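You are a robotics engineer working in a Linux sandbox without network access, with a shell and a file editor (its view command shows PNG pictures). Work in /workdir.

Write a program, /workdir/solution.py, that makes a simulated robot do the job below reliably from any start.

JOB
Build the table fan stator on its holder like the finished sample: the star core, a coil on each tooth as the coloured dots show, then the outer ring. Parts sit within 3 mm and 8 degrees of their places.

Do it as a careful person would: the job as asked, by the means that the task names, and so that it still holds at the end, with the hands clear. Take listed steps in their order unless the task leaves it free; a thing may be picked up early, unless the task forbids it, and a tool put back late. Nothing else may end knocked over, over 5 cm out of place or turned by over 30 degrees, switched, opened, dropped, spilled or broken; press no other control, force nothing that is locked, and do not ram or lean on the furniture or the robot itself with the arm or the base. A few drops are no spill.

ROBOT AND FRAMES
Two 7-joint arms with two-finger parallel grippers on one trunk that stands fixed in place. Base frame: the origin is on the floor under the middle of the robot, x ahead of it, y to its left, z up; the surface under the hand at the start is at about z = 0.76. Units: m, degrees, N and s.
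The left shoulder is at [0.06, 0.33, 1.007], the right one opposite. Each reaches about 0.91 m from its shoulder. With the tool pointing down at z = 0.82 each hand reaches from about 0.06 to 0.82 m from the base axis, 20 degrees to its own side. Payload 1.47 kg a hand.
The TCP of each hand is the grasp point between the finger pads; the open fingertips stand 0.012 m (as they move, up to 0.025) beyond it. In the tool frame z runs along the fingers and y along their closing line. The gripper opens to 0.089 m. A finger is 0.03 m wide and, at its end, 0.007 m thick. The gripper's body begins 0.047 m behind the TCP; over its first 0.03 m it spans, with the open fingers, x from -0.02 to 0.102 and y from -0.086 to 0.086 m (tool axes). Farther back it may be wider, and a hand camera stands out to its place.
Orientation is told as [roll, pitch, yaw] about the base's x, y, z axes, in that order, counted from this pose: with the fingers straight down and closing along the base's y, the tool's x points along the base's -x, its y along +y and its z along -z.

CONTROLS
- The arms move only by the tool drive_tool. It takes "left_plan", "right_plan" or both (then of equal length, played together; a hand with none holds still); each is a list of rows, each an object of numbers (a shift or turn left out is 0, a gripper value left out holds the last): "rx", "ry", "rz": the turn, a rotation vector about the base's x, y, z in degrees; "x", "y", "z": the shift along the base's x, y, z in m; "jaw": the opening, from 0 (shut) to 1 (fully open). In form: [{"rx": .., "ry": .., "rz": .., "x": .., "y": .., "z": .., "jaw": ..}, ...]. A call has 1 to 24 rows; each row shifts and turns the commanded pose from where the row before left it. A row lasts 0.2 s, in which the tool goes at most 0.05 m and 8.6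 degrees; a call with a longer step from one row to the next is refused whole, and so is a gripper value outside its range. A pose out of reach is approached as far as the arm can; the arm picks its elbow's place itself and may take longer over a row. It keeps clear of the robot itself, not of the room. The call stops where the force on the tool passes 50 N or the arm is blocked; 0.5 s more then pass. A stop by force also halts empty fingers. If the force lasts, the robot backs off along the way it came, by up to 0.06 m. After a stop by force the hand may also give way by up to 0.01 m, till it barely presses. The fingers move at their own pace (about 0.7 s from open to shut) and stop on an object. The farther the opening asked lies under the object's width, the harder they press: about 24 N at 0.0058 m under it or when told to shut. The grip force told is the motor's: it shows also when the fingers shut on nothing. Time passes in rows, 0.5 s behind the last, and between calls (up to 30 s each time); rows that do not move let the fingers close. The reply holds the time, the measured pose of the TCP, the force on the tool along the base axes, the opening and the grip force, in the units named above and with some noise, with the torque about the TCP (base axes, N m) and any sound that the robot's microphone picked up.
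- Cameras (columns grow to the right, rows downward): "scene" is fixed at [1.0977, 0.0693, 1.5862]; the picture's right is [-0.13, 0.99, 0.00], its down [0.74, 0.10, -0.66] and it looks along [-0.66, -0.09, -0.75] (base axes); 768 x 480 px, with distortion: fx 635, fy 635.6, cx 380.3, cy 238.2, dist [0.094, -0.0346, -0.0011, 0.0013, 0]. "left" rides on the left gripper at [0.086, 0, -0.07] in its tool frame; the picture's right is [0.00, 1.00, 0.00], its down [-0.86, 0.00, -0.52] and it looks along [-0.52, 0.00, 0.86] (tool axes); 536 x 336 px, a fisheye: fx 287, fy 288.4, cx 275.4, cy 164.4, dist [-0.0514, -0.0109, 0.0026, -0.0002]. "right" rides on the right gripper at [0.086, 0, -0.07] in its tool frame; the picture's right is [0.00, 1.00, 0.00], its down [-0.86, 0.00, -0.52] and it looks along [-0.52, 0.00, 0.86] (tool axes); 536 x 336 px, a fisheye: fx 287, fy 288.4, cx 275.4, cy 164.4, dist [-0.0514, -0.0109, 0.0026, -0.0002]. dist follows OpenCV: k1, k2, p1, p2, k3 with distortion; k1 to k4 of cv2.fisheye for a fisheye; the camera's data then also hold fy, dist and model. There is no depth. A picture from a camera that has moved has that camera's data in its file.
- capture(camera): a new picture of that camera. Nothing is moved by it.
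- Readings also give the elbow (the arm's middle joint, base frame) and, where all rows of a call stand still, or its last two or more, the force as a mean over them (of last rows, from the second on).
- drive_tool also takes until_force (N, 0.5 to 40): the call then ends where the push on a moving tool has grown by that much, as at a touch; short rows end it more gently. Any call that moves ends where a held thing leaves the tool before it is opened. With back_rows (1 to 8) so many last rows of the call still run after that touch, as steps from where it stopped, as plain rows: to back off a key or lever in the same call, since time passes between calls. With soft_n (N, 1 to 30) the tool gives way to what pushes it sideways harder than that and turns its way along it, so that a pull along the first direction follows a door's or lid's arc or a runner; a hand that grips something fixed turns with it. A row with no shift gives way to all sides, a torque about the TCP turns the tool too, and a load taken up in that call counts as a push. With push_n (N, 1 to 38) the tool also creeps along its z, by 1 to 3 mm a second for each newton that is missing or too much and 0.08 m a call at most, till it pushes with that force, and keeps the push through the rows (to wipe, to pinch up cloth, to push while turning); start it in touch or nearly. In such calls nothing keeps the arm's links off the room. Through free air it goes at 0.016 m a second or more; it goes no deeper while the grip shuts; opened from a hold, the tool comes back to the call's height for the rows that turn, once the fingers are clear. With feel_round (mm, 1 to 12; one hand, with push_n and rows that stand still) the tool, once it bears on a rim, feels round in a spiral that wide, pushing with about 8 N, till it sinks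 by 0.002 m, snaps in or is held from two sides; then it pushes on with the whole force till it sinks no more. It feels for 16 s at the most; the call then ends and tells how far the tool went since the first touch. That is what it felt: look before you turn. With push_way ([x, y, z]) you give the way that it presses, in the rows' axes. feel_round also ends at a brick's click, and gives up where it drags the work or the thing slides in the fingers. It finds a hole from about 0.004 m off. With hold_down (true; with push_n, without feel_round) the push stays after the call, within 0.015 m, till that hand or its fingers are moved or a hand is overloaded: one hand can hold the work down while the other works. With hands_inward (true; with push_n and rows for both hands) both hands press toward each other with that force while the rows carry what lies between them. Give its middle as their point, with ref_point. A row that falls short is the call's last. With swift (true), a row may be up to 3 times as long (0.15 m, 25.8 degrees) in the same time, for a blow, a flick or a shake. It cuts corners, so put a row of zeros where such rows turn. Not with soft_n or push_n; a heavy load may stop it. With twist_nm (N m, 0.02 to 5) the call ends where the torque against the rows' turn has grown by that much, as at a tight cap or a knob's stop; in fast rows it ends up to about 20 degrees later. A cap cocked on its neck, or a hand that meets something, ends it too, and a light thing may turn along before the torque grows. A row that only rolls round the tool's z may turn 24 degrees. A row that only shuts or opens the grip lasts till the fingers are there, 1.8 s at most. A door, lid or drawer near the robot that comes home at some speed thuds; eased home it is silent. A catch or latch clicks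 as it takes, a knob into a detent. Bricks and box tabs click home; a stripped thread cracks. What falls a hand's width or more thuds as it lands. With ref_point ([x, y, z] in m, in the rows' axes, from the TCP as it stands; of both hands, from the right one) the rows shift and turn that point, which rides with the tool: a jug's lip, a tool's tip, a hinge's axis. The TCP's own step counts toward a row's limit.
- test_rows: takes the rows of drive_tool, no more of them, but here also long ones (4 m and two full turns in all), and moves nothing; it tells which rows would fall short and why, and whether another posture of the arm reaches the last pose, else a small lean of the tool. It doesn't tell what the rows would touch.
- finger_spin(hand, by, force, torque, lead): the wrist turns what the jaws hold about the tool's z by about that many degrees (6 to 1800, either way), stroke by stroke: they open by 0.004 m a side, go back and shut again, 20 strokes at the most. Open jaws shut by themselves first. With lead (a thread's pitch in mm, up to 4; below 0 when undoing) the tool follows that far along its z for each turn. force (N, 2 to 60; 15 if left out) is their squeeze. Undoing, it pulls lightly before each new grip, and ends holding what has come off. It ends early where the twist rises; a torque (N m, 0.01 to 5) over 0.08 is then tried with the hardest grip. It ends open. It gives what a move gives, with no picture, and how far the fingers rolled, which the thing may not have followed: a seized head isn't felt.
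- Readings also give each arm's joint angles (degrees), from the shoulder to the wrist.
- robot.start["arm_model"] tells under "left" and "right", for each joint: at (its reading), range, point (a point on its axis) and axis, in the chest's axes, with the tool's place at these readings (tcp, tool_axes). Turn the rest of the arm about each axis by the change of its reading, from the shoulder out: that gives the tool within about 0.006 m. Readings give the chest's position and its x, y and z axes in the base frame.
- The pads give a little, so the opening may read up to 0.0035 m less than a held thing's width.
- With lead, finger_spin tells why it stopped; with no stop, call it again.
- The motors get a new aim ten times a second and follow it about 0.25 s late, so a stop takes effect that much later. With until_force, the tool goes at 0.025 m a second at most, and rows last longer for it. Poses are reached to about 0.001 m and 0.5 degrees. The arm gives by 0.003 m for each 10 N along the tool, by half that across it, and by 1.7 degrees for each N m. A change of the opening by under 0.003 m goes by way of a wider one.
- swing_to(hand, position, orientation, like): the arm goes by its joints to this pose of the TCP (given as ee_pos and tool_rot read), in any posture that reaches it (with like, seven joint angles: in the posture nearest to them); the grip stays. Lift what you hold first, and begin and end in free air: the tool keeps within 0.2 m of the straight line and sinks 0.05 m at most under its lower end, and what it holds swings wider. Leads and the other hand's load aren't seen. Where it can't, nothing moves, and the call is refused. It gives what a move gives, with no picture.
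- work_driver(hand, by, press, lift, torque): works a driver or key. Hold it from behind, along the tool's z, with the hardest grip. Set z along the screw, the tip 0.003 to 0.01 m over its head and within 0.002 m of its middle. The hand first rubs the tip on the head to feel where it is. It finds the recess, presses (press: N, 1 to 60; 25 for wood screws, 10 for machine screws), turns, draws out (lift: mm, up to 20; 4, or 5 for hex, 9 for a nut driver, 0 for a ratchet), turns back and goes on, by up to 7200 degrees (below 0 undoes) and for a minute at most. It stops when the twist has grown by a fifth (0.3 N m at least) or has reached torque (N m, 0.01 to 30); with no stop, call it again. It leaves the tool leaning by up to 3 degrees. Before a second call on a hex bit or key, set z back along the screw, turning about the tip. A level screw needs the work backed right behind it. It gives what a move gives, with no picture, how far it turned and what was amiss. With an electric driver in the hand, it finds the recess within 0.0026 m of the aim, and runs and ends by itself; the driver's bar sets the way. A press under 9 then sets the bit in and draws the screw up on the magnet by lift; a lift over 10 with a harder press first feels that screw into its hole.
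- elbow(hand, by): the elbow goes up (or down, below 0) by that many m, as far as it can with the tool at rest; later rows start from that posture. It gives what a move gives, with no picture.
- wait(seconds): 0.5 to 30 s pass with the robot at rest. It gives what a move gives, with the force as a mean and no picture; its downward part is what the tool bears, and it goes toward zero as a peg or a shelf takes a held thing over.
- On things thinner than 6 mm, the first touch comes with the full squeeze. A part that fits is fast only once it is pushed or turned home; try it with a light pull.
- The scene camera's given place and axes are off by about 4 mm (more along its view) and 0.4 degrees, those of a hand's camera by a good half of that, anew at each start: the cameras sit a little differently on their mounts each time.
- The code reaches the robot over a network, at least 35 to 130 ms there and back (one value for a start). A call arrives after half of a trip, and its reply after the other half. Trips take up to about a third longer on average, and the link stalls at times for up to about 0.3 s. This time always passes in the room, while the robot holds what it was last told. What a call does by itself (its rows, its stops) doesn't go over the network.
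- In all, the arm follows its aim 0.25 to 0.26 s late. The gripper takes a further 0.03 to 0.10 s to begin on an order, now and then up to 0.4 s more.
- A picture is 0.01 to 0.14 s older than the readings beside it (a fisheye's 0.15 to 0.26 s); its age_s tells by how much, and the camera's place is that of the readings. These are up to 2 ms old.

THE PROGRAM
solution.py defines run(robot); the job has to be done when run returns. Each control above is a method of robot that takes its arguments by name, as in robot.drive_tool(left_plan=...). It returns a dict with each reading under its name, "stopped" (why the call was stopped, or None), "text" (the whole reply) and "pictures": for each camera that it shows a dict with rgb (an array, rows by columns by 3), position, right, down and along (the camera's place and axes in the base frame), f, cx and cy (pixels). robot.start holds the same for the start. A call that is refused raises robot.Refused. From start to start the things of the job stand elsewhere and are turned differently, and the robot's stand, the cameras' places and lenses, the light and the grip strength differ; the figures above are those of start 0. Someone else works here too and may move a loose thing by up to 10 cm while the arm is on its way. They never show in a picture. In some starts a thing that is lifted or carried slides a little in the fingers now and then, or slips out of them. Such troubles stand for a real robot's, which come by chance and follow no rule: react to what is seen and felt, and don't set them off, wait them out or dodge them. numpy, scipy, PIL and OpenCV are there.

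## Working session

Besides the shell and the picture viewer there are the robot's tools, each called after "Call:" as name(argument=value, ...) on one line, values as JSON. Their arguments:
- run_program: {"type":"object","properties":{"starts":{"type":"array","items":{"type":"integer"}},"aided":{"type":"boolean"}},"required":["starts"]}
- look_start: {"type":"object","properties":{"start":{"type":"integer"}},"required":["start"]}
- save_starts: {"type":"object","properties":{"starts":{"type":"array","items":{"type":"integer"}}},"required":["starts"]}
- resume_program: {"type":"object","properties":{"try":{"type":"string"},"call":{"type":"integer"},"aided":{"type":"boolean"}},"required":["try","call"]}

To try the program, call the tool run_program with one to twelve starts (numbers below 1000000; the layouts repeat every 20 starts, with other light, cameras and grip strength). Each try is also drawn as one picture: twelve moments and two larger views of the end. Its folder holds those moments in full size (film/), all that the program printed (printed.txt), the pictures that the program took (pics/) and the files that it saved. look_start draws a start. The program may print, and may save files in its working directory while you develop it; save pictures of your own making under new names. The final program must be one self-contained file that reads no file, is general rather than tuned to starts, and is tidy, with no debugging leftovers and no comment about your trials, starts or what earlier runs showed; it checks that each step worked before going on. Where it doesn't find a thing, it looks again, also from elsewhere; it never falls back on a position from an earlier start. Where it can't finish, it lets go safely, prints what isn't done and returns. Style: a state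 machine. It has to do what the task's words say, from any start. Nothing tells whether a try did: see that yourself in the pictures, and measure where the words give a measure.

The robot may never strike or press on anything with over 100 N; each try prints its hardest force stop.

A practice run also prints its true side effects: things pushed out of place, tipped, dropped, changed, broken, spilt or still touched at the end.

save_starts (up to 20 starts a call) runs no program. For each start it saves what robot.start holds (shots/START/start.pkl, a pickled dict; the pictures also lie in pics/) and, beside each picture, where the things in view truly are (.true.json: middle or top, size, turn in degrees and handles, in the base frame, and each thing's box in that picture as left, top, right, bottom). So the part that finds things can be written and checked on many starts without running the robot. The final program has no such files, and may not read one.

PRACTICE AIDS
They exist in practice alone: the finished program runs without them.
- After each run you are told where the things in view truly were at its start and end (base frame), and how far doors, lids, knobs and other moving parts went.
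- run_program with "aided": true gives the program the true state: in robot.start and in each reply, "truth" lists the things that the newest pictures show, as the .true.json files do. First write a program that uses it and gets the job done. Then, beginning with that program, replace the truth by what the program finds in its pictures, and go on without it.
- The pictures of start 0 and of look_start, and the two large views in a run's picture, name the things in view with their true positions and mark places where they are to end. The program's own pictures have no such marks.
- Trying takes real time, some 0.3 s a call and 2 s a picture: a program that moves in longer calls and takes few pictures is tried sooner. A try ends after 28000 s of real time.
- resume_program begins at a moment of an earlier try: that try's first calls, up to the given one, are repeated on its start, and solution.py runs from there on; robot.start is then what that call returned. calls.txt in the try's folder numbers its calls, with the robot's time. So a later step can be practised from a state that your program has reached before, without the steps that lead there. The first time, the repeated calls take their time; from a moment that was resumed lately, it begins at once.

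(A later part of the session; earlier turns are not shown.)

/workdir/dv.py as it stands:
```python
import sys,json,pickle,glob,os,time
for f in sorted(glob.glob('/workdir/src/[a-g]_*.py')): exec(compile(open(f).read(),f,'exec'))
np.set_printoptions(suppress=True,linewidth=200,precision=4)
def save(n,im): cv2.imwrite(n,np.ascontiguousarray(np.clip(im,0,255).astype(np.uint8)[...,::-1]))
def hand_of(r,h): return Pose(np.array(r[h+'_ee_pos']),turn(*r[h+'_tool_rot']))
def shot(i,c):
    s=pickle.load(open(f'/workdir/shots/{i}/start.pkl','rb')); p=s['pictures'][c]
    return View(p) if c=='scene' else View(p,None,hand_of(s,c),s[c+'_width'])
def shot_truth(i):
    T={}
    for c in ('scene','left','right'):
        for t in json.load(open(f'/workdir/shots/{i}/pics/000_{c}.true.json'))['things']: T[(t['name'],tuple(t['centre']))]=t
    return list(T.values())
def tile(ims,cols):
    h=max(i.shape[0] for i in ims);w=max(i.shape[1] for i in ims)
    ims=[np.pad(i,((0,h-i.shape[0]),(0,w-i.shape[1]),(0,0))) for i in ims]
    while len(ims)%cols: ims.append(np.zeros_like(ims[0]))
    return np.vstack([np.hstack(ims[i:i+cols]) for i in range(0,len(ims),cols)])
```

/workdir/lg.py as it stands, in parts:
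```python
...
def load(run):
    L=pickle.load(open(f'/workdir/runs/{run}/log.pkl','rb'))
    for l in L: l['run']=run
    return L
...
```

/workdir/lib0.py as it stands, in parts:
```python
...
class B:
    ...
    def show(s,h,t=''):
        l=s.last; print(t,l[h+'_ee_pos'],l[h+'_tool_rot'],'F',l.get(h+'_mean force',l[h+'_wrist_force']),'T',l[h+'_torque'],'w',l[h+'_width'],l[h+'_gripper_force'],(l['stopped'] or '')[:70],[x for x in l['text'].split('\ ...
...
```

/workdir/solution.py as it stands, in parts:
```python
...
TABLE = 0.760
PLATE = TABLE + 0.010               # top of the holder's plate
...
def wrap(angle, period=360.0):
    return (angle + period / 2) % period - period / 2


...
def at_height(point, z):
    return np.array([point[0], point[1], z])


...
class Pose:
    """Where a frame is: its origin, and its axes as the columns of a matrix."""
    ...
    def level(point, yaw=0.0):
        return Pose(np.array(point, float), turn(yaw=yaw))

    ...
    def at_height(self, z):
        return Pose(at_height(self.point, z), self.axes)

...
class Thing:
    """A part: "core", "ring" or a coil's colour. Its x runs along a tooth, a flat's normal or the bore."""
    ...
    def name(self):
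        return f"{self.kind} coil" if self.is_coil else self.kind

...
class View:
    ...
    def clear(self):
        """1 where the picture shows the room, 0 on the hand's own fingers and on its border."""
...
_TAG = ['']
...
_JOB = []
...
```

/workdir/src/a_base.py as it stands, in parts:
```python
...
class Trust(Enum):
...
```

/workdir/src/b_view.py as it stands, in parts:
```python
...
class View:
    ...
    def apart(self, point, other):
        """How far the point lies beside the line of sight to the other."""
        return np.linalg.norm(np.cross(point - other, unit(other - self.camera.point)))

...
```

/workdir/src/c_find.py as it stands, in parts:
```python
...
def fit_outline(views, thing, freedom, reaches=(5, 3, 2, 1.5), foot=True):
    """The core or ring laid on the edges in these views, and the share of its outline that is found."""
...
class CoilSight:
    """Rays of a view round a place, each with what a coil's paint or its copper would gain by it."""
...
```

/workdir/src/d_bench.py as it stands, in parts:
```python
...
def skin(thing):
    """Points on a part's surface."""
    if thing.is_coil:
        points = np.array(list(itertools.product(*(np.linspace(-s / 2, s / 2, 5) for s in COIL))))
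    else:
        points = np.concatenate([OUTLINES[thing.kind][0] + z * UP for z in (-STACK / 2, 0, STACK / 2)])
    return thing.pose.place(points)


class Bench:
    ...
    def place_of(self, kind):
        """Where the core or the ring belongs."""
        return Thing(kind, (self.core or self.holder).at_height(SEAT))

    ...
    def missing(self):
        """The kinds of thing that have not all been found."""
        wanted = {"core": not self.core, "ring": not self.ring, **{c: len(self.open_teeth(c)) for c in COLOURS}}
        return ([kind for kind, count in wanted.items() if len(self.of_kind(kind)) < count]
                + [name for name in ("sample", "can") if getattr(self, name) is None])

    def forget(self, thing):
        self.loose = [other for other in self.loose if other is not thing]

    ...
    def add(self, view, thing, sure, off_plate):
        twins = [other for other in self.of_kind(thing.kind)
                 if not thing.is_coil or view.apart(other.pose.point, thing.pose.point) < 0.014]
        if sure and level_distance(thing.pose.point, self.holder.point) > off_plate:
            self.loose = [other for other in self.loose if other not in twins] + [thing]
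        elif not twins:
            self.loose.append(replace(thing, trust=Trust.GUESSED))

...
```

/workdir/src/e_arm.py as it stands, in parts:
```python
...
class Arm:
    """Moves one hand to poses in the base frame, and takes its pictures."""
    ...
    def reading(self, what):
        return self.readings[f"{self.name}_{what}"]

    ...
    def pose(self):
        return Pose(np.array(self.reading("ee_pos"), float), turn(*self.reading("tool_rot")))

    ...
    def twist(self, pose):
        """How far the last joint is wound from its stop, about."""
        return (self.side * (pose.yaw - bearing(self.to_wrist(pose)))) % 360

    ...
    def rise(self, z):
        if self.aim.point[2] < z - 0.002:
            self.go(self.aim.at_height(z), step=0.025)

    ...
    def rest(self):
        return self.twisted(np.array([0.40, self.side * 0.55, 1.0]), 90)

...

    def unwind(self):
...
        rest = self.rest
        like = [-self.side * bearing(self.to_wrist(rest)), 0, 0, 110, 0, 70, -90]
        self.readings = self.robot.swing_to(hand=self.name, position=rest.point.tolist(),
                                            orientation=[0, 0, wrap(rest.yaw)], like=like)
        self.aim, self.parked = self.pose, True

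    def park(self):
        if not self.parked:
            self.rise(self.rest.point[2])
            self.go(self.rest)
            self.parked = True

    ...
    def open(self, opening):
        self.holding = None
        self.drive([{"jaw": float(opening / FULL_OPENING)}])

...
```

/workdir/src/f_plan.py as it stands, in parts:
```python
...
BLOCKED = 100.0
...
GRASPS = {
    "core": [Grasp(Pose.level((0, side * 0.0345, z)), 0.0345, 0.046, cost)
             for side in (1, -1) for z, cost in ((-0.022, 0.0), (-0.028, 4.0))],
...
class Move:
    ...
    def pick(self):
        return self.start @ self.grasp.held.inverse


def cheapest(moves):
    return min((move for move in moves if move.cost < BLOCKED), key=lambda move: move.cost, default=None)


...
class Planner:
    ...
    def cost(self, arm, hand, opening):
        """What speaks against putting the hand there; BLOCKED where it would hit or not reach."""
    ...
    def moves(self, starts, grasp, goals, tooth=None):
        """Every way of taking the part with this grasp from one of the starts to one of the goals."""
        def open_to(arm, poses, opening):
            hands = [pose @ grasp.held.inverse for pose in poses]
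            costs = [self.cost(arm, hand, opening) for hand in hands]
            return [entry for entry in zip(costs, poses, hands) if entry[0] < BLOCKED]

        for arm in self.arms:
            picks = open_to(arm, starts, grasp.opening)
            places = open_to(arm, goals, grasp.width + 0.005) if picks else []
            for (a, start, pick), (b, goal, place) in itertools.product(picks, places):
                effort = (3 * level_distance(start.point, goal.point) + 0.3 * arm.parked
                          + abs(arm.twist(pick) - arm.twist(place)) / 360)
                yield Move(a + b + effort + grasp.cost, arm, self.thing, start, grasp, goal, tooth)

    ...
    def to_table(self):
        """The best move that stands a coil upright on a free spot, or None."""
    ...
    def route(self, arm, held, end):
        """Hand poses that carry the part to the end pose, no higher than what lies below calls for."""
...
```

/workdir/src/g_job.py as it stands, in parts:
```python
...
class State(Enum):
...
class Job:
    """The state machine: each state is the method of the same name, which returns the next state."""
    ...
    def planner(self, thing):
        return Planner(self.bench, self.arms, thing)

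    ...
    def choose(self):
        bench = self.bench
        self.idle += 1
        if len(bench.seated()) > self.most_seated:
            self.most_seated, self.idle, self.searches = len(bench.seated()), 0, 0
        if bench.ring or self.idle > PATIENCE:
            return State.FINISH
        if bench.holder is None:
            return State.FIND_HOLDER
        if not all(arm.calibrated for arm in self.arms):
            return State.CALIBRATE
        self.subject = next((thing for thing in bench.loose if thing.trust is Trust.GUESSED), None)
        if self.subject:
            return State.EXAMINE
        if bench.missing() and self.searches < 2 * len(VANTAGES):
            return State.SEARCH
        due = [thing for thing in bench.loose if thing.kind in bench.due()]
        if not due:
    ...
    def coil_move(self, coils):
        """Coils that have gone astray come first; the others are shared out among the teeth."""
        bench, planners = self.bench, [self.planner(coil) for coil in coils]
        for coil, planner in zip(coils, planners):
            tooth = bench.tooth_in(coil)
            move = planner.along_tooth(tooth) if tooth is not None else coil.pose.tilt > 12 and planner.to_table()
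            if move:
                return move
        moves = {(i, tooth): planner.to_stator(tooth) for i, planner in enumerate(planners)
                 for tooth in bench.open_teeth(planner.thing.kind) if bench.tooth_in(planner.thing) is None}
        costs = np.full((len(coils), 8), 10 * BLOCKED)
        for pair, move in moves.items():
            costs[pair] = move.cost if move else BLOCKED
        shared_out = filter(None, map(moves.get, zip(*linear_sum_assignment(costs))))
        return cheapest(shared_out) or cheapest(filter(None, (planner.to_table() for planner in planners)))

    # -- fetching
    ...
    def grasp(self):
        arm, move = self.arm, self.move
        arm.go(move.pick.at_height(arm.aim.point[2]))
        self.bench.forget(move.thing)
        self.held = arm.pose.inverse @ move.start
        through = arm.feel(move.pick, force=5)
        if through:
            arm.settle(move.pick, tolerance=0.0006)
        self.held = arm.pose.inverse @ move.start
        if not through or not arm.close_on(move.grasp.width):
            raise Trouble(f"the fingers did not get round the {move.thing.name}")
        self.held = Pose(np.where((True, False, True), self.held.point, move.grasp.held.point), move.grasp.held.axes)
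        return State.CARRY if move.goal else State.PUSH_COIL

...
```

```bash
            seen, share = fit_outline([view], thing, ANY_WAY, reaches=(14, 10, 7, 5, 3, 2, 1.5))
            shift = np.linalg.norm(seen.pose.point - thing.pose.point)
        swing = Rotation.from_matrix(seen.pose.axes @ thing.pose.axes.T).magnitude()
        if share < 0.3 or (shift < 0.0013 and swing < np.radians(2.5)):
            return True
        self.held = view.hand.inverse @ seen.pose
        return False

    def let_go(self, trust=Trust.GUESSED):
        """Opens the fingers a little and draws them off the part, which is a loose one again."""
        arm = self.arm
        if self.held:
            self.bench.loose.append(Thing(self.move.thing.kind, arm.pose @ self.held, trust))
            self.held = None
        if arm.reading("width") > 0.003 and arm.reading("gripper_force") > 2:
            arm.open(min(arm.reading("width") + (0.006 if self.move.thing.is_coil else 0.011), FULL_OPENING))
        arm.rise(arm.aim.point[2] + 0.05)

    def set_down(self, floor):
        """Lowers the held part until it touches something or must have reached the floor."""
        height = Thing(self.move.thing.kind, self.arm.aim @ self.held).foot - floor
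        self.arm.feel(self.arm.aim.shifted(-max(height - 0.008, 0.0) * UP), force=3)
        if not self.arm.readings["stopped"]:
            self.arm.feel(self.arm.aim.shifted(-min(height + 0.003, 0.011) * UP), force=3, step=0.0015)

    # -- putting parts down

    def stand_coil(self):
        """Stands a coil on a free spot, from where it is fetched anew."""
        self.set_down(TABLE)
        self.let_go()
        return State.CHOOSE

    def land_coil(self):
        arm, bench, tooth = self.arm, self.bench, self.move.tooth
        if not self.measure_grip():
            arm.go(self.hand_for(bench.seat(tooth, COIL_ENTRY + 0.007).at_height(self.move.goal.point[2])))
            self.set_down(PLATE)
            self.let_go()
            return State.CHOOSE
        entry = self.hand_for(bench.seat(tooth, COIL_ENTRY).shifted(0.0003 * UP))
        if not arm.feel(entry, force=4) and arm.pose.point[2] > entry.point[2] + 0.001:
            raise Trouble("the coil touched something before it was down on the plate")
        arm.settle(entry, watch=(0.3, 1, 1))
        return State.PUSH_COIL

    def push_coil(self):
        arm, bench, tooth = self.arm, self.bench, self.move.tooth
        seat = bench.seat(tooth)
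        way = seat.local((arm.pose @ self.held).point)[0] + 0.003
        arm.feel(arm.aim.shifted(-way * seat.axes[:, 0]), force=8, step=0.002)
        self.let_go()
        if not bench.coil_is_home([arm.look()], tooth):
            raise Trouble(f"the {self.move.thing.name} is not home on its tooth")
        bench.loose.pop()
        bench.filled.add(tooth)
        return State.CHOOSE

    def lower_on(self):
        """Takes the core down its post, or the ring down round the coils, as far as the fingers can follow."""
        arm, move = self.arm, self.move
        for _ in range(3):
            if self.measure_grip():
                break
        mouth = POST_TOP if move.thing.kind == "core" else PLATE + COIL[2]
        above = self.hand_for(move.goal.at_height(mouth + STACK / 2 + 0.004))
        arm.go(above, step=0.01)
        arm.settle(above, watch=(1, 1, 0))
        tips = arm.aim.place(corners(*finger_boxes(arm.holding)[0]))[:, 2].min()
        arm.feel(arm.aim.shifted((mouth + 0.0005 - tips) * UP), force=6, step=0.002)
        self.let_go()
        return State.CHOOSE

    def press_home(self):
        """Presses with the shut fingers on the high side of a core or a ring that has stuck."""
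        thing, planner = self.subject, self.planner(self.subject)
        high = bearing(-thing.pose.axes[:, 2])
        spot = thing.pose.place(STACK / 2 * UP) + (0.034 if thing.kind == "core" else 0.0615) * heading(high)
        top = spot[2] + thing.half_size[0] * np.sin(np.radians(thing.pose.tilt))
        hands = [Pose.level(at_height(spot, top + FINGER_TIP + 0.008), high + side) for side in (90, -90)]
        arm, hand = min(itertools.product(self.arms, hands), key=lambda way: planner.cost(*way, 0.0) + way[0].parked)
        self.bench.forget(thing)
        self.bench.loose.append(replace(thing, trust=Trust.GUESSED))
        self.use(arm).travel(arm.nearest(hand), opening=0.0)
        arm.feel(arm.aim.at_height(SEAT + STACK / 2 + FINGER_TIP - 0.003), force=14, step=0.002)
        arm.rise(TRAVEL_HEIGHT)
        return State.CHOOSE

    # -- ending

    def recover(self):
        """Frees the hand, and has whatever it was at examined."""
        arm = self.arm
        arm.aim = arm.pose
        if arm.holding and not arm.readings["stopped"]:
            self.set_down(TABLE)
        self.let_go()
        arm.rise(TRAVEL_HEIGHT)
        self.coils_checked = False
        if arm.is_wound():
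            arm.park()
            return State.READY_ARMS
        return State.CHOOSE

    def finish(self):
        self.arm.park()
        return State.END

    def report(self):
        bench = self.bench
        undone = ["the star core"] * (not bench.core) + [f"{8 - len(bench.filled)} of the coils"] * (len(bench.filled) < 8)
        undone += ["the outer ring"] * (not bench.ring)
        print("Not seated: " + ", ".join(undone) if undone else "The stator is built.")


def run(robot):
    Job(robot).run()
E
python3 - <<'E'
p='/workdir/src/b_view.py'; s=open(p).read()
s=s.replace('''def calibrate(views, sightings, mount):
    """The holder's pose and the camera's pose on its hand, from views of the dots; or None."""
''','''def calibrate(views, holder, mount):
    """The holder's pose and the camera's pose on its hand, from views of the dots; or None."""
    sightings = {view: find_holder(view, holder.point, (0.03, 0.03)) for view in views}
    views, sightings = [view for view in views if sightings[view]], list(filter(None, sightings.values()))
    if len(views) < 3:
        return None
''')
s=s.replace('''    first = sightings[0]
    poses = [p.spun(yaw=wrap(p.yaw - first.yaw, 45) - (p.yaw - first.yaw)) for p in sightings]
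''','''    poses = [Pose.level(pose.point, holder.yaw + wrap(pose.yaw - holder.yaw, 45)) for pose in sightings]
    first = poses[0]
''')
open(p,'w').write(s)
p='/workdir/src/e_arm.py'; s=open(p).read()
s=s.replace('''    def unwind(self):''','''    def is_wound(self):
        """Whether the arm has left the elbow-up posture that all moves count on."""
        joints = self.reading("joint angles")
        return abs(joints[4]) > 90 or joints[5] < 0 or abs(joints[6] - (self.twist(self.pose) - 180)) > 60

    def unwind(self):''').replace('"""Swings to the rest pose in the elbow-up posture that all other moves count on."""','"""Swings to the rest pose in the elbow-up posture."""')
open(p,'w').write(s)
E
sed -n 1,30p runs/012_start5/calls.txt | cut -c1-260; grep -n "" runs/012_start5/printed.txt | sed -n 1,40p | cut -c1-220
```

```text
1 5.7 s swing_to
2 7.9 s swing_to
3 11.8 s drive_tool
4 12.8 s wait
5 12.9 s capture
6 16.5 s drive_tool
7 17.6 s wait
8 17.6 s capture
9 18.8 s drive_tool
10 22.2 s drive_tool
11 23.2 s wait
12 23.3 s capture
13 26.9 s drive_tool
14 28.0 s wait
15 28.0 s capture
16 29.4 s drive_tool
17 35.5 s drive_tool
18 38.7 s drive_tool
19 39.7 s wait
20 39.8 s capture
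21 43.1 s drive_tool
22 48.0 s drive_tool
23 49.2 s wait
24 49.3 s capture
25 52.9 s drive_tool
26 54.0 s wait
27 54.0 s capture
28 55.2 s drive_tool
29 58.6 s drive_tool
30 59.6 s wait
1:holder [ 0.59   -0.0496  0.77  ] 0.05988358166801788 ['blue', 'yellow', 'blue', 'yellow', 'blue', 'yellow', 'blue', 'yellow'] [0.     0.0001 0.    ] [0.06393581384509162, 0.05583134949095836]
2:-- choose call 39 t=76
3:move left core [0.639 0.124 0.77 ] 62 None 0.52
4:approach: the core is not where it was
5:-- recover call 45 t=83
6:-- survey call 49 t=86
7:-- choose call 57 t=99
8:move right core [0.609 0.092 0.77 ] -254 None 0.7
9:   held shift [-0.5433 -0.2223 -0.1796] [0.2    0.2    0.0003] 0.0344
10:   core foot 0.7810996538716233 None
11:-- choose call 78 t=128
12:move right blue coil [ 0.478 -0.164  0.776] -47 6 0.47
13:   held shift [-0.5924  0.1093 -0.2999] [ 0.1     0.0003 -0.3   ] 0.0231
14:   landed True
15:   pushed [-0.0771  0.1677 -0.0377] None [-1.2, -5.6, 2.0]
16:-- choose call 101 t=159
17:move left blue coil [0.54  0.165 0.776] -192 4 1.04
18:   held shift [-0.3273 -0.1509  0.0389] [ 0.0983  0.2009 -0.9998] 0.0229
19:   landed True
20:   pushed [-0.3243  0.5131  0.2817] None [-4.6, 2.2, 2.1]
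21:-- choose call 123 t=191
22:move left yellow coil [0.465 0.097 0.776] 30 1 1.02
23:   held shift [ 0.3395 -0.15   -0.0606] [-0.3999  0.1003  0.0997] 0.0227
24:   landed True
25:   pushed [-0.9011  0.0457  0.3   ] None [2.2, 1.3, -1.2]
26:-- choose call 144 t=217
27:move right yellow coil [ 0.519 -0.389  0.776] -131 7 1.42
28:   held shift [-0.0446  0.0936  0.3996] [-0.1    -0.1     0.0001] 0.0228
29:   landed True
30:   pushed [0.0584 0.3779 0.2417] None [3.8, -2.6, 0.2]
31:-- choose call 165 t=246
32:move right blue coil [ 0.689 -0.034  0.776] -157 0 1.85
33:   held shift [-0.611   0.2387  0.3803] [-0.0005 -0.2     0.3   ] 0.0228
34:   landed True
35:   pushed [-0.2915 -0.3637  0.4031] None [4.0, 0.6, -1.3]
36:-- choose call 186 t=276
37:move left blue coil [0.505 0.242 0.776] -261 2 1.85
38:   held shift [-0.2897  0.0686  0.6986] [ 0.1001 -0.0999 -0.1001] 0.023
39:   landed True
40:   pushed [-0.5934  0.86    0.5442] None [0.0, 4.0, -1.4]
```

```bash
cd /workdir && python3 - <<'E'
def sub(p,*pairs):
    s=open(p).read()
    for a,b in pairs:
        assert a in s,(p,a)
        s=s.replace(a,b)
    open(p,'w').write(s)
sub('src/g_job.py',
('''        for arm in self.arms:
            arm.unwind()
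''','''        for arm in sorted(self.arms, key=lambda arm: arm is not self.arm):
            arm.unwind()
'''),
('''        if bench.holder is None:
            return State.FIND_HOLDER
''','''        if self.arm.is_wound():
            return State.READY_ARMS
        if bench.holder is None:
            return State.FIND_HOLDER
'''),
('''        if arm.is_wound():
            arm.park()
            return State.READY_ARMS
        return State.CHOOSE
''','''        return State.CHOOSE
'''),
('''        self.bench.forget(move.thing)
        self.held = arm.pose.inverse @ move.start
        through =''','''        through ='''),
('''        self.held = arm.pose.inverse @ move.start
        if not through''','''        self.bench.forget(move.thing)
        self.held = arm.pose.inverse @ move.start
        if not through'''),
('def let_go(self, trust=Trust.GUESSED):','def let_go(self):'),
('arm.pose @ self.held, trust))','arm.pose @ self.held, Trust.GUESSED))'),
('(mouth + 0.0005 - tips)','(mouth - tips)'),
)
sub('src/e_arm.py',
('self.side * 0.55, 1.0]','self.side * 0.55, 1.04]'),
('''        rest = self.rest
''','''        rest = self.rest
        self.rise(rest.point[2])
'''))
sub('src/f_plan.py',('0.0345, 0.046, cost','0.0345, 0.048, cost'))
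sub('src/d_bench.py',
('''            if thing.is_coil:
                share = CoilSight(view, thing.kind, thing.pose.point, 0.024, 1500).share(thing.pose) + 0.3
            else:
                share = fit_outline([view], thing, SLIDE_AND_SPIN, reaches=(1.5,))[1]
            if share > 0.35:
                return thing
''','''            if thing.is_coil:
                still_there = CoilSight(view, thing.kind, thing.pose.point, 0.024, 1500).share(thing.pose) > 0.05
            else:
                still_there = fit_outline([view], thing, SLIDE_AND_SPIN, reaches=(1.5,))[1] > 0.35
            if still_there:
                return thing
'''))
E
cat > sub.py <<'E'
def sub(p,*pairs):
    s=open('/workdir/'+p).read()
    for a,b in pairs:
        assert s.count(a)==1,(p,s.count(a),a)
        s=s.replace(a,b)
    open('/workdir/'+p,'w').write(s)
E
cat > dev_log.py <<'E'


# ---------------- dev logging
import pickle as _pk, time as _time, traceback as _tb, builtins as _bi
np.set_printoptions(suppress=True, linewidth=200, precision=4)
_LOG = []; _TAG = ['']; _JOB = []; _TXT = []; _SHORT = []; _TRUTH = [None]
def _d(*a): _TXT.append(' '.join(map(str, a)))
def print(*a):
    t = ' '.join(map(str, a)); _d('!!', t); _SHORT.append('[%d] %s' % (_JOB[0].robot.n, t[-600:] if 'Traceback' in t else t[:110]))
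def _fmt(t):
    if t is None: return 'None'
    H = _JOB[0].bench.holder; s = '%s/%s %s yaw %.0f tilt %.0f' % (t.kind, t.trust.name[0], ((t.pose.point - (at_height(H.point, TABLE) if H else 0)) * 1000).round(1), t.pose.yaw, t.pose.tilt)
    c = [x for x in _TRUTH[0] or [] if t.kind in x['name']]
    if c:
        x = min(c, key=lambda x: np.linalg.norm(t.pose.point - x['centre']))
        s += ' <err %s yaw %.0f, true tilt %s>' % (((t.pose.point - x['centre']) * 1000).round(1), wrap(t.pose.yaw - x['yaw'], 180 if t.is_coil else 45), x['tilt'])
    return s
class _Spy:
    def __init__(s, r): s.r = r; s.start = r.start; s.Refused = r.Refused; s.n = 0; s.cap = None; s.t = 0
    def __getattr__(s, k):
        def f(**a):
            r = getattr(s.r, k)(**a); s.n += 1; s.t = r.get('time_s', s.t)
            if k == 'capture': s.cap = r; _TRUTH[0] = r.get('truth')
            odd = [x[:200] for x in r['text'].split('\n') if any(w in x for w in ('sound', 'heard', 'short', 'reach', 'slid', 'slip', 'left the'))]
            if odd or r.get('stopped'): _d('      [%d %s %.1fs %s]' % (s.n, k, s.t, _TAG[0]), r.get('stopped'), odd, r.get(_JOB[0].arm.name + '_wrist_force'))
            if k == 'elbow': _d('      elbow')
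            return r
        return f
_look = Arm.look
def _logged_look(self):
    v = _look(self); v.truth = self.robot.cap.get('truth')
    p = {k: x for k, x in self.robot.cap['pictures'][self.name].items() if k != 'rgb'}
    j = _JOB[0]; m = j.move; b = j.bench
    P = lambda p: p and (p.point, p.axes)
    T = lambda t: t and (t.kind, P(t.pose), t.trust.name)
    _LOG.append(dict(tag=_TAG[0], call=self.robot.n, arm=self.name, picture=p, png=cv2.imencode('.png', v.rgb[..., ::-1])[1].tobytes(), hand=P(v.hand), mount=P(self.mount), opening=v.opening,
                     truth=v.truth, holder=P(b.holder), core=P(b.core), filled=set(b.filled), held=P(j.held) if self.holding else None, t=self.robot.t, joints=self.reading('joint angles'), twist=self.twist(self.pose),
                     sample=b.sample, can=b.can, colours=b.colours, loose=[T(t) for t in b.loose], subject=T(j.subject),
                     move=m and dict(kind=m.thing.kind, start=P(m.start), goal=P(m.goal), tooth=m.tooth)))
    return v
Arm.look = _logged_look
def _wrap(name):
    f = getattr(Job, name)
    def g(self):
        _TAG[0] = name; b = self.bench
        if name not in ('choose', 'grasp', 'carry', 'push_coil', 'land_coil', 'approach'): _d('-- %s call %d t=%.0f' % (name, self.robot.n, self.robot.t), b.missing() if name == 'search' else _fmt(self.subject) if name in ('examine', 'press_home') else '')
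        if name in ('search', 'press_home', 'stand_coil') or name == 'ready_arms' and self.robot.n: _SHORT.append('[%d] %s' % (self.robot.n, name))
        c0 = _time.process_time(); r = f(self); m = self.move
        if name == 'choose' and r is State.APPROACH:
            _d('-- move call %d t=%.0f' % (self.robot.n, self.robot.t), m.arm.name, _fmt(m.thing), 'tooth', m.tooth, 'cost %.1f' % m.cost, 'grasp', (m.grasp.held.point * 1000).round(), 'gyaw %.0f' % m.grasp.held.yaw, 'pick tilt %.0f' % m.pick.tilt, 'cpu %.1f' % (_time.process_time() - c0))
        if name in ('calibrate', 'search'): _d('   holder', b.holder.point, round(b.holder.yaw, 2), 'sample', b.sample, 'can', b.can, *['\n      ' + _fmt(t) for t in b.loose])
        return r
    setattr(Job, name, g)
for _s in State:
    if _s is not State.END: _wrap(_s.name.lower())
def _spy_on(owner, name, show):
    f = getattr(owner, name) if owner else globals()[name]
    def g(*a, **k):
        r = f(*a, **k); t = show(r, *a, **k)
        if t: _d('   ' + name, t)
        return r
    setattr(owner, name, g) if owner else globals().__setitem__(name, g)
def _rel(a, b, A): return '%s rot %s' % (((a.point - b.point) @ A * 1000).round(1), (Rotation.from_matrix(a.axes @ b.axes.T).as_rotvec(degrees=True) @ A).round(1))
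_spy_on(Bench, 'find_again', lambda r, s, v, t: _fmt(r))
_spy_on(None, 'examine_coil', lambda r, *a: '%s share %.2f' % (_fmt(r[0]), r[1]))
_spy_on(None, 'examine_outline', lambda r, *a: '%s share %.2f' % (_fmt(r[0]), r[1]))
_spy_on(None, 'fit_coil', lambda r, v, c, *a, **k: k.get('rays') == 3000 and '%s %s share %.2f %s' % (_TAG[0], _rel(r[0].pose, c.pose, c.pose.axes if k.get('hidden_below') else v[0].hand.axes), r[2], 'across %.1f w %.4f ' % (1000 * v[0].apart(r[0].pose.point, c.pose.point), v[0].opening) + _fmt(c) if _TAG[0] == 'land_coil' else ''))
_spy_on(None, 'fit_outline', lambda r, v, c, *a, **k: _TAG[0] == 'lower_on' and '%s share %.2f w %.4f %s' % (_rel(r[0].pose, c.pose, v[0].hand.axes), r[1], v[0].opening, _fmt(r[0])))
_spy_on(Job, 'measure_grip', lambda r, s: not r and (s.move.thing.is_coil and _SHORT.append('[%d] slid' % s.robot.n) or 'SLID'))
_spy_on(Planner, 'route', lambda r, s, arm, held, end: 'feet ' + ' '.join('%.0f' % (1000 * (Thing(s.thing.kind, h @ held).foot - TABLE)) for h in r))
def run(robot):
    t0 = _time.time(); c0 = _time.process_time(); _LOG.clear(); _TXT.clear(); _SHORT.clear()
    job = Job(_Spy(robot)); _JOB[:] = [job]
    try:
        _main(job)
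    except Exception:
        print(_tb.format_exc())
    finally:
        _pk.dump(_LOG, open('log.pkl', 'wb')); open('dev.txt', 'w').write('\n'.join(_TXT) + '\n')
        _bi.print('\n'.join(_SHORT[-12:]))
        _bi.print('real %.0f s, cpu %.0f s, robot %.0f s, %d calls, %d looks' % (_time.time() - t0, _time.process_time() - c0, job.robot.t, job.robot.n, len(_LOG)))
def _main(job): job.run()
E
cat > build.sh <<'E'
#!/bin/bash
# build.sh [final|log|<extra dev file>]
cd /workdir; cat src/[a-g]_*.py > solution.py
case $1 in final) ;; log) cat dev_log.py >> solution.py;; *) cat dev_log.py $1 >> solution.py;; esac
python3 -c "import solution" && wc -l solution.py
E
./build.sh log; python3 -m pyflakes solution.py 2>&1 | head
cat > t11.py <<'E'
# offline planner check on all layouts
from dv import *
KIND={'star core':'core','outer ring':'ring','blue coil':'blue','yellow coil':'yellow'}
class R:
    class Refused(Exception): pass
for i in (range(20) if len(sys.argv)<2 else map(int,sys.argv[1:])):
    r=R(); r.start=pickle.load(open(f'shots/{i}/start.pkl','rb')); T=shot_truth(i)
    H=at_height(np.array([t for t in T if 'sample' in t['name']][0]['centre'])-[0.034,0.325,0],PLATE)
    j=Job(r); b=j.bench; b.holder=Pose.level(H); b.sample=H+(0.034,0.325,0); b.can=H+(0.156,-0.266,0); b.colours=['blue','yellow']*4
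    for a in j.arms: a.calibrated=True; a.is_wound=lambda:False
    b.loose=[Thing(KIND[t['name']],Pose.level(t['centre'],t['yaw'])) for t in T if t['name'] in KIND]; j.coils_checked=True
    o=f'{i:2d}'; t0=time.time()
    while True:
        s=j.choose()
        if s is not State.APPROACH: o+=' '+s.name; break
        m=j.move; b.forget(m.thing); m.arm.aim=m.pick; m.arm.holding=m.grasp.width
        for a in j.arms: a.parked=a is not m.arm
        rt=j.planner(m.thing).route(m.arm,m.grasp.held,m.goal)
        o+=f" {m.arm.name[0]}{m.thing.kind[0]}{'' if m.tooth is None else m.tooth}{'R' if abs(wrap(m.grasp.held.yaw))>90 else ''}:{m.cost:.1f}/{len(rt)}/{max(Thing(m.thing.kind,h@m.grasp.held).foot-TABLE for h in rt)*1000:.0f}"
        if m.thing.is_coil:
            if m.tooth is None: b.loose.append(Thing(m.thing.kind,m.goal)); o+='(relay)'
            else: b.filled.add(m.tooth)
        else: setattr(b,m.thing.kind,b.place_of(m.thing.kind).pose)
    print(o,f'{time.time()-t0:.0f}s')
E
python3 t11.py
```

```text
1697 solution.py
python3.13: No module named pyflakes
 0 lc:0.5/10/54 lb4:0.6/10/54 ly1:0.6/16/54 ry7:0.6/12/54 rb6:0.4/13/54 lb2:1.2/14/54 lb0:1.4/5/54 ry5:6.0/9/54 ly:3.3/7/15(relay) ry3:1.0/12/54 rr:1.8/17/57 FINISH 4s
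 1 lc:0.6/11/54 lb4:0.2/4/54 lb2:0.5/9/54 rb6:0.8/9/54 ry3:0.7/15/54 ry7:1.0/16/54 ly1:2.0/14/54 lb0:1.8/15/54 ry5:8.5/14/54 rr:1.4/11/57 FINISH 4s
 2 lc:0.6/11/54 lb4:0.2/4/54 lb2:0.5/8/54 lb6:0.6/13/54 ly1:0.6/14/54 ry7:1.7/4/54 ry3:1.4/23/54 lb0:2.3/21/54 ry5:9.3/18/105 rr:1.5/12/57 FINISH 4s
 3 lc:0.7/9/54 lb2:0.6/10/54 lb4:0.8/15/54 ly1:0.9/13/54 ry7:1.0/4/54 rb6:0.9/16/54 ry5:1.2/17/54 rb0:1.7/13/54 ry3:5.2/23/54 rr:1.4/11/57 FINISH 3s
 4 lc:0.5/10/54 ly5:0.4/6/54 ly1:0.6/11/54 lb4:0.3/6/54 lb2:0.6/10/54 rb6:0.7/7/54 ry7:0.7/13/54 rb0:0.9/16/54 ry3:9.3/22/75 rr:1.4/11/57 FINISH 4s
 5 lc:0.5/11/54 lb4:0.7/12/54 lb2:0.8/14/54 rb6:0.8/8/54 ry7:1.1/17/54 ly1:1.3/11/54 rb0:3.5/21/54 ry3:7.3/22/54 ry5:8.9/15/54 rr:1.4/10/57 FINISH 4s
 6 lc:0.5/9/54 ly5:0.2/5/54 ly3:0.3/6/54 lb4:0.5/8/54 lb2:0.8/15/54 lb6:0.9/16/54 ly1:1.1/20/54 lb0R:2.7/10/54 ry7:10.1/13/54 rr:1.4/10/57 FINISH 3s
 7 lc:0.6/10/54 ly3:0.3/6/54 lb2:0.4/7/54 lb0:0.6/11/54 lb4:0.6/12/54 ry5:0.8/10/54 ly1:1.3/18/54 lb6:1.1/24/54 ry7:9.7/24/105 rr:1.4/10/57 FINISH 4s
 8 rc:0.5/10/54 ry5:0.2/4/54 lb2:0.8/9/54 lb4:1.0/18/54 rb0:1.1/8/54 rb6:1.0/17/54 ry3:1.3/21/54 ry7:1.3/20/54 ry:8.2/11/33(relay) ly1:1.6/17/54 rr:1.7/11/57 FINISH 4s
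 9 lc:0.5/10/54 ly5:0.3/5/54 lb6:0.5/18/54 lb2:0.6/11/54 ly1:0.9/20/54 lb4:1.1/19/54 rb0:1.2/14/54 ry7:0.9/17/54 ry3:1.3/21/54 rr:1.5/12/57 FINISH 4s
10 lc:0.6/11/54 ry7:0.8/11/54 ry5:0.9/14/54 rb6:1.1/20/54 lb4:1.2/17/54 lb2:0.9/17/54 ly1:1.1/15/54 rb0:1.8/12/54 ry3:9.0/24/54 rr:1.4/11/57 FINISH 4s
11 lc:0.4/8/54 ly5:0.4/11/54 ly3:0.4/9/54 lb0:0.5/9/54 lb2:0.6/8/54 ly1:0.6/10/54 rb6:0.8/11/54 ry7:1.0/18/54 rb4:1.1/16/54 rr:1.5/12/57 FINISH 4s
12 lc:0.6/10/54 ly3:0.5/8/54 lb4:0.2/4/54 lb6:0.7/12/54 ly1:0.8/14/54 lb2:1.1/17/54 ry7:1.5/17/54 lb0R:2.8/19/54 ry5:6.0/15/54 rr:1.5/11/57 FINISH 4s
13 lc:0.6/11/54 ly5:0.2/5/54 ly1:0.3/5/54 lb4:0.3/6/54 lb2:0.3/5/54 rb6:0.6/6/54 ry3:0.6/13/54 rb0:0.8/12/54 ry7:1.3/19/54 rr:1.6/13/57 FINISH 4s
14 rc:1.2/9/54 ry3:0.4/8/54 rb6:0.6/9/54 ry7:0.7/8/54 rb2:0.7/9/54 ry5:0.8/15/54 lb4:1.9/19/54 ry1R:2.7/9/54 rb0R:3.2/18/54 rr:1.5/12/57 FINISH 3s
15 lc:0.5/10/54 ly3:0.3/6/54 lb6:0.3/7/54 lb4:0.7/12/54 lb2:0.8/14/54 ly5:0.9/13/54 ly1:1.0/6/54 lb0R:2.4/17/54 ly7R:4.0/13/54 lr:1.6/12/57 FINISH 3s
16 lc:0.6/11/54 ly3:0.4/6/54 lb6:0.5/9/54 lb2:0.7/10/54 ly1:0.8/16/54 lb4:1.0/16/54 lb0:2.0/21/54 ry7:2.0/19/54 ry5:7.9/17/54 rr:1.5/12/57 FINISH 3s
17 lc:0.6/10/54 lb4:0.3/6/54 ly5:0.4/6/54 ly1:0.5/6/54 lb6:0.7/15/54 lb2:1.0/16/54 lb0:1.4/17/54 ry7:1.4/18/54 ry3:10.7/21/54 rr:1.4/11/57 FINISH 4s
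18 lc:0.5/10/54 lb4:0.2/4/54 rb6:0.7/9/54 ry7:0.8/13/54 lb2:1.0/11/54 ry3:1.4/18/54 rb0:1.6/17/54 ry1R:2.2/7/54 ry5:4.3/13/54 rr:1.4/10/57 FINISH 4s
19 rc:0.5/9/54 ry5:0.4/8/54 rb6:0.5/8/54 rb4:0.6/10/54 rb2:0.6/10/54 ry3:1.1/18/54 ry7:1.2/18/54 ly1:1.3/15/54 lb0:1.4/21/54 lr:1.5/11/57 FINISH 4s
```

```bash
cd /workdir && python3 - <<'E'
from sub import sub
sub('src/g_job.py',
('''        shared_out = filter(None, map(moves.get, zip(*linear_sum_assignment(costs))))
        return cheapest(shared_out) or cheapest(filter(None, (planner.to_table() for planner in planners)))
''','''        best = cheapest(map(moves.get, zip(*linear_sum_assignment(costs))))
        if best is None:
            return cheapest(planner.to_table() for planner in planners)
        planner = planners[coils.index(best.thing)]
        risk = planner.cost(best.arm, best.pick, best.grasp.opening)
        detour = planner.to_table() if risk > 4 else None
        return detour if detour and detour.cost + 2 < risk else best
'''))
sub('src/f_plan.py',("if move.cost < BLOCKED), key","if move and move.cost < BLOCKED), key"))
E
wc -l src/*; python3 t11.py 0 1 2 4 5 6 7 8 10 17; ./build.sh log
```

```text
  179 src/a_base.py
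  262 src/b_view.py
  244 src/c_find.py
  184 src/d_bench.py
  205 src/e_arm.py
  182 src/f_plan.py
  364 src/g_job.py
 1620 total
 0 lc:0.5/10/54 lb4:0.6/10/54 ly1:0.6/16/54 ry7:0.6/12/54 rb6:0.4/13/54 lb2:1.2/14/54 lb0:1.4/5/54 lyR:1.3/5/15(relay) ry5:0.7/7/54 ly:3.3/7/15(relay) ry3:1.0/12/54 rr:1.8/17/57 FINISH 5s
 1 lc:0.6/11/54 lb4:0.2/4/54 lb2:0.5/9/54 rb6:0.8/9/54 ry3:0.7/15/54 ry7:1.0/16/54 ly1:2.0/14/54 lb0:1.8/15/54 ry:2.3/8/15(relay) ry5:0.7/10/54 rr:1.4/11/57 FINISH 5s
 2 lc:0.6/11/54 lb4:0.2/4/54 lb2:0.5/8/54 lb6:0.6/13/54 ly1:0.6/14/54 ry7:1.7/4/54 ry3:1.4/23/54 lb0:2.3/21/54 ry:0.9/11/15(relay) ry5:0.7/12/54 rr:1.5/12/57 FINISH 4s
 4 lc:0.5/10/54 ly5:0.4/6/54 ly1:0.6/11/54 lb4:0.3/6/54 lb2:0.6/10/54 rb6:0.7/7/54 ry7:0.7/13/54 rb0:0.9/16/54 ryR:0.5/8/15(relay) ry3:0.9/17/54 rr:1.4/11/57 FINISH 4s
 5 lc:0.5/11/54 lb4:0.7/12/54 lb2:0.8/14/54 rb6:0.8/8/54 ry7:1.1/17/54 ly1:1.3/11/54 rb0:3.5/21/54 ryR:1.1/13/33(relay) ry3:0.7/13/54 ry:0.6/11/27(relay) ry5:0.4/7/54 rr:1.4/10/57 FINISH 5s
 6 lc:0.5/9/54 ly5:0.2/5/54 ly3:0.3/6/54 lb4:0.5/8/54 lb2:0.8/15/54 lb6:0.9/16/54 ly1:1.1/20/54 lb0R:2.7/10/54 ry:0.7/5/15(relay) ry7:1.5/13/54 rr:1.4/10/57 FINISH 5s
 7 lc:0.6/10/54 ly3:0.3/6/54 lb2:0.4/7/54 lb0:0.6/11/54 lb4:0.6/12/54 ry5:0.8/10/54 ly1:1.3/18/54 lb6:1.1/24/54 ry:0.7/9/15(relay) ry7:0.7/13/54 rr:1.4/10/57 FINISH 5s
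 8 rc:0.5/10/54 ry5:0.2/4/54 lb2:0.8/9/54 lb4:1.0/18/54 rb0:1.1/8/54 rb6:1.0/17/54 ry3:1.3/21/54 ry7:1.3/20/54 ry:8.2/11/33(relay) ly1:1.6/17/54 rr:1.7/11/57 FINISH 5s
10 lc:0.6/11/54 ry7:0.8/11/54 ry5:0.9/14/54 rb6:1.1/20/54 lb4:1.2/17/54 lb2:0.9/17/54 ly1:1.1/15/54 rb0:1.8/12/54 ry:0.8/14/33(relay) ry3:0.8/13/54 rr:1.4/11/57 FINISH 5s
17 lc:0.6/10/54 lb4:0.3/6/54 ly5:0.4/6/54 ly1:0.5/6/54 lb6:0.7/15/54 lb2:1.0/16/54 lb0:1.4/17/54 ry7:1.4/18/54 ry3:10.7/21/54 rr:1.4/11/57 FINISH 5s
1702 solution.py
```

Call:
run_program(starts=[6,7,8,9], aided=true)

```text
start 6: the program ran to its end; ended at 635 s after 427 calls; force stops 0; side effects: none; picture: runs/013_start6/film.png
truly, at the start (base frame, m): star core middle [0.621, 0.256, 0.77], turned -42.0 degrees; blue coil middle [0.688, 0.036, 0.776], turned -112.0 degrees; blue coil middle [0.488, 0.412, 0.776], turned -75.0 degrees; blue coil middle [0.512, 0.235, 0.776], turned 52.0 degrees; blue coil middle [0.468, 0.263, 0.776], turned -100.0 degrees; yellow coil middle [0.512, -0.128, 0.776], turned -87.0 degrees; yellow coil middle [0.482, 0.031, 0.776], turned -130.0 degrees; yellow coil middle [0.477, 0.092, 0.776], turned -61.0 degrees; yellow coil middle [0.607, -0.165, 0.776], turned -15.0 degrees; outer ring middle [0.604, -0.06, 0.77], turned -177.0 degrees; oil can middle [0.755, -0.19, 0.853], turned 110.0 degrees; finished sample stator middle [0.624, 0.425, 0.79], turned -90.0 degrees; rewound fan stator middle [0.9, -0.05, 0.837], turned 160.0 degrees; parts tray middle [0.8, 0.4, 0.772], turned 90.0 degrees; rewound fan bottom cover middle [0.9, -0.05, 0.778], turned 160.0 degrees
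truly, at the end (base frame, m): star core middle [0.589, 0.101, 0.786], turned -46.0 degrees; blue coil middle [0.65, 0.102, 0.786], turned -1.0 degrees; blue coil middle [0.59, 0.144, 0.786], turned -90.0 degrees; blue coil middle [0.546, 0.101, 0.786], turned -1.0 degrees; blue coil middle [0.588, 0.056, 0.786], turned -91.0 degrees; yellow coil middle [0.621, 0.132, 0.786], turned -136.0 degrees; yellow coil middle [0.559, 0.07, 0.786], turned -136.0 degrees; yellow coil middle [0.559, 0.131, 0.786], turned -46.0 degrees; yellow coil middle [0.619, 0.07, 0.786], turned 135.0 degrees; outer ring middle [0.604, -0.06, 0.77], turned -177.0 degrees; finished sample stator middle [0.624, 0.425, 0.79], turned -90.0 degrees; oil can middle [0.755, -0.19, 0.853], turned 110.0 degrees; plastic tub middle [0.85, 0.19, 0.803], turned 90.0 degrees; rewound fan stator middle [0.9, -0.05, 0.837], turned 160.0 degrees; rewound fan bottom cover middle [0.9, -0.05, 0.778], turned 160.0 degrees
[417] recover: the right arm fell short
[418] recover: the right arm fell short
[419] recover: the right arm fell short
[420] recover: the right arm fell short
[421] recover: the right arm fell short
[422] recover: the right arm fell short
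[423] recover: the right arm fell short
[424] recover: the right arm fell short
[425] recover: the right arm fell short
[426] recover: the right arm fell short
[427] recover: the right arm fell short
[427] Not seated: 1 of the coils, the outer ring
real 1433 s, cpu 35 s, robot 634 s, 427 calls, 80 looks

start 7: the program ran to its end; ended at 724 s after 495 calls; force stops 0; side effects: none; picture: runs/013_start7/film.png
truly, at the start (base frame, m): star core middle [0.429, 0.109, 0.77], turned 173.0 degrees; blue coil middle [0.571, 0.039, 0.776], turned 176.0 degrees; blue coil middle [0.392, 0.249, 0.776], turned 124.0 degrees; blue coil middle [0.522, 0.117, 0.776], turned 88.0 degrees; blue coil middle [0.57, 0.079, 0.776], turned 75.0 degrees; yellow coil middle [0.379, -0.193, 0.776], turned 125.0 degrees; yellow coil middle [0.404, -0.256, 0.776], turned -166.0 degrees; yellow coil middle [0.39, 0.014, 0.776], turned 170.0 degrees; yellow coil middle [0.516, -0.344, 0.776], turned 131.0 degrees; outer ring middle [0.492, -0.229, 0.77], turned -89.0 degrees; finished sample stator middle [0.524, 0.275, 0.79], turned -90.0 degrees; oil can middle [0.655, -0.34, 0.853], turned 110.0 degrees
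truly, at the end (base frame, m): star core middle [0.49, -0.049, 0.786], turned -179.0 degrees; blue coil middle [0.446, -0.049, 0.786], turned -179.0 degrees; blue coil middle [0.49, -0.093, 0.786], turned 91.0 degrees; blue coil middle [0.49, -0.006, 0.786], turned 91.0 degrees; blue coil middle [0.533, -0.049, 0.786], turned 1.0 degrees; yellow coil middle [0.459, -0.019, 0.786], turned 136.0 degrees; yellow coil middle [0.459, -0.08, 0.786], turned -134.0 degrees; yellow coil middle [0.52, -0.018, 0.786], turned -134.0 degrees; yellow coil middle [0.521, -0.079, 0.786], turned 136.0 degrees; outer ring middle [0.49, -0.049, 0.786], turned -89.0 degrees; finished sample stator middle [0.524, 0.275, 0.79], turned -90.0 degrees; oil can middle [0.655, -0.34, 0.853], turned 110.0 degrees
[92] land coil: the coil touched something before it was down on the plate
[263] carry: the part slipped out of the fingers
[277] search
[345] stand_coil
[477] press_home
[495] The stator is built.
real 1695 s, cpu 48 s, robot 724 s, 495 calls, 102 looks

start 8: the program ran to its end; ended at 924 s after 566 calls; force stops 0; side effects: none; picture: runs/013_start8/film.png
truly, at the start (base frame, m): star core middle [0.532, 0.064, 0.77], turned -154.0 degrees; blue coil middle [0.431, 0.095, 0.776], turned 75.0 degrees; blue coil middle [0.44, 0.223, 0.776], turned -128.0 degrees; blue coil middle [0.637, -0.176, 0.776], turned 132.0 degrees; blue coil middle [0.632, 0.079, 0.776], turned 89.0 degrees; yellow coil middle [0.457, -0.147, 0.776], turned 21.0 degrees; yellow coil middle [0.549, -0.384, 0.776], turned -178.0 degrees; yellow coil middle [0.425, -0.47, 0.776], turned 14.0 degrees; yellow coil middle [0.436, -0.425, 0.776], turned 42.0 degrees; outer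 ring middle [0.517, -0.287, 0.77], turned -84.0 degrees; finished sample stator middle [0.574, 0.225, 0.79], turned -90.0 degrees; parts tray middle [0.75, 0.2, 0.772], turned 90.0 degrees; oil can middle [0.705, -0.39, 0.853], turned 110.0 degrees
truly, at the end (base frame, m): star core middle [0.539, -0.1, 0.786], turned 180.0 degrees; blue coil middle [0.539, -0.143, 0.786], turned 90.0 degrees; blue coil middle [0.497, -0.099, 0.786], turned 180.0 degrees; blue coil middle [0.582, -0.1, 0.786], turned -180.0 degrees; blue coil middle [0.539, -0.055, 0.786], turned 90.0 degrees; yellow coil middle [0.509, -0.13, 0.786], turned 45.0 degrees; yellow coil middle [0.57, -0.07, 0.786], turned 45.0 degrees; yellow coil middle [0.569, -0.13, 0.786], turned 135.0 degrees; yellow coil middle [0.509, -0.069, 0.786], turned 135.0 degrees; outer ring middle [0.517, -0.287, 0.77], turned -84.0 degrees; oil can middle [0.705, -0.39, 0.853], turned 110.0 degrees; finished sample stator middle [0.574, 0.225, 0.79], turned -90.0 degrees
[258] stand_coil
[340] search
[344] search
[360] search
[377] search
[566] Not seated: 1 of the coils, the outer ring
real 2124 s, cpu 60 s, robot 924 s, 566 calls, 135 looks

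start 9: the program ran to its end; ended at 549 s after 356 calls; force stops 0; side effects: none; picture: runs/013_start9/film.png
truly, at the start (base frame, m): star core middle [0.482, 0.259, 0.77], turned -116.0 degrees; blue coil middle [0.412, -0.007, 0.776], turned 137.0 degrees; blue coil middle [0.341, 0.254, 0.776], turned 154.0 degrees; blue coil middle [0.331, 0.441, 0.776], turned -155.0 degrees; blue coil middle [0.335, 0.332, 0.776], turned -72.0 degrees; yellow coil middle [0.315, -0.093, 0.776], turned 10.0 degrees; yellow coil middle [0.364, -0.011, 0.776], turned 57.0 degrees; yellow coil middle [0.38, -0.228, 0.776], turned -82.0 degrees; yellow coil middle [0.322, -0.216, 0.776], turned 169.0 degrees; outer ring middle [0.417, -0.102, 0.77], turned -91.0 degrees; finished sample stator middle [0.474, 0.425, 0.79], turned -90.0 degrees; oil can middle [0.605, -0.19, 0.853], turned 110.0 degrees; parts tray middle [0.65, 0.4, 0.772], turned 90.0 degrees; rewound fan stator middle [0.75, -0.05, 0.837], turned 160.0 degrees; plastic tub middle [0.7, 0.19, 0.803], turned 90.0 degrees; rewound fan bottom cover middle [0.75, -0.05, 0.778], turned 160.0 degrees
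truly, at the end (base frame, m): star core middle [0.44, 0.101, 0.786], turned -135.0 degrees; blue coil middle [0.44, 0.058, 0.786], turned -90.0 degrees; blue coil middle [0.483, 0.101, 0.786], turned -179.0 degrees; blue coil middle [0.397, 0.1, 0.786], turned -180.0 degrees; blue coil middle [0.439, 0.144, 0.786], turned -91.0 degrees; yellow coil middle [0.41, 0.07, 0.786], turned 45.0 degrees; yellow coil middle [0.409, 0.131, 0.786], turned -45.0 degrees; yellow coil middle [0.471, 0.07, 0.786], turned -45.0 degrees; yellow coil middle [0.47, 0.131, 0.786], turned -135.0 degrees; outer ring middle [0.44, 0.1, 0.786], turned -90.0 degrees; finished sample stator middle [0.474, 0.425, 0.79], turned -90.0 degrees; parts tray middle [0.65, 0.4, 0.772], turned 90.0 degrees
[356] The stator is built.
real 1315 s, cpu 35 s, robot 549 s, 356 calls, 72 looks
```

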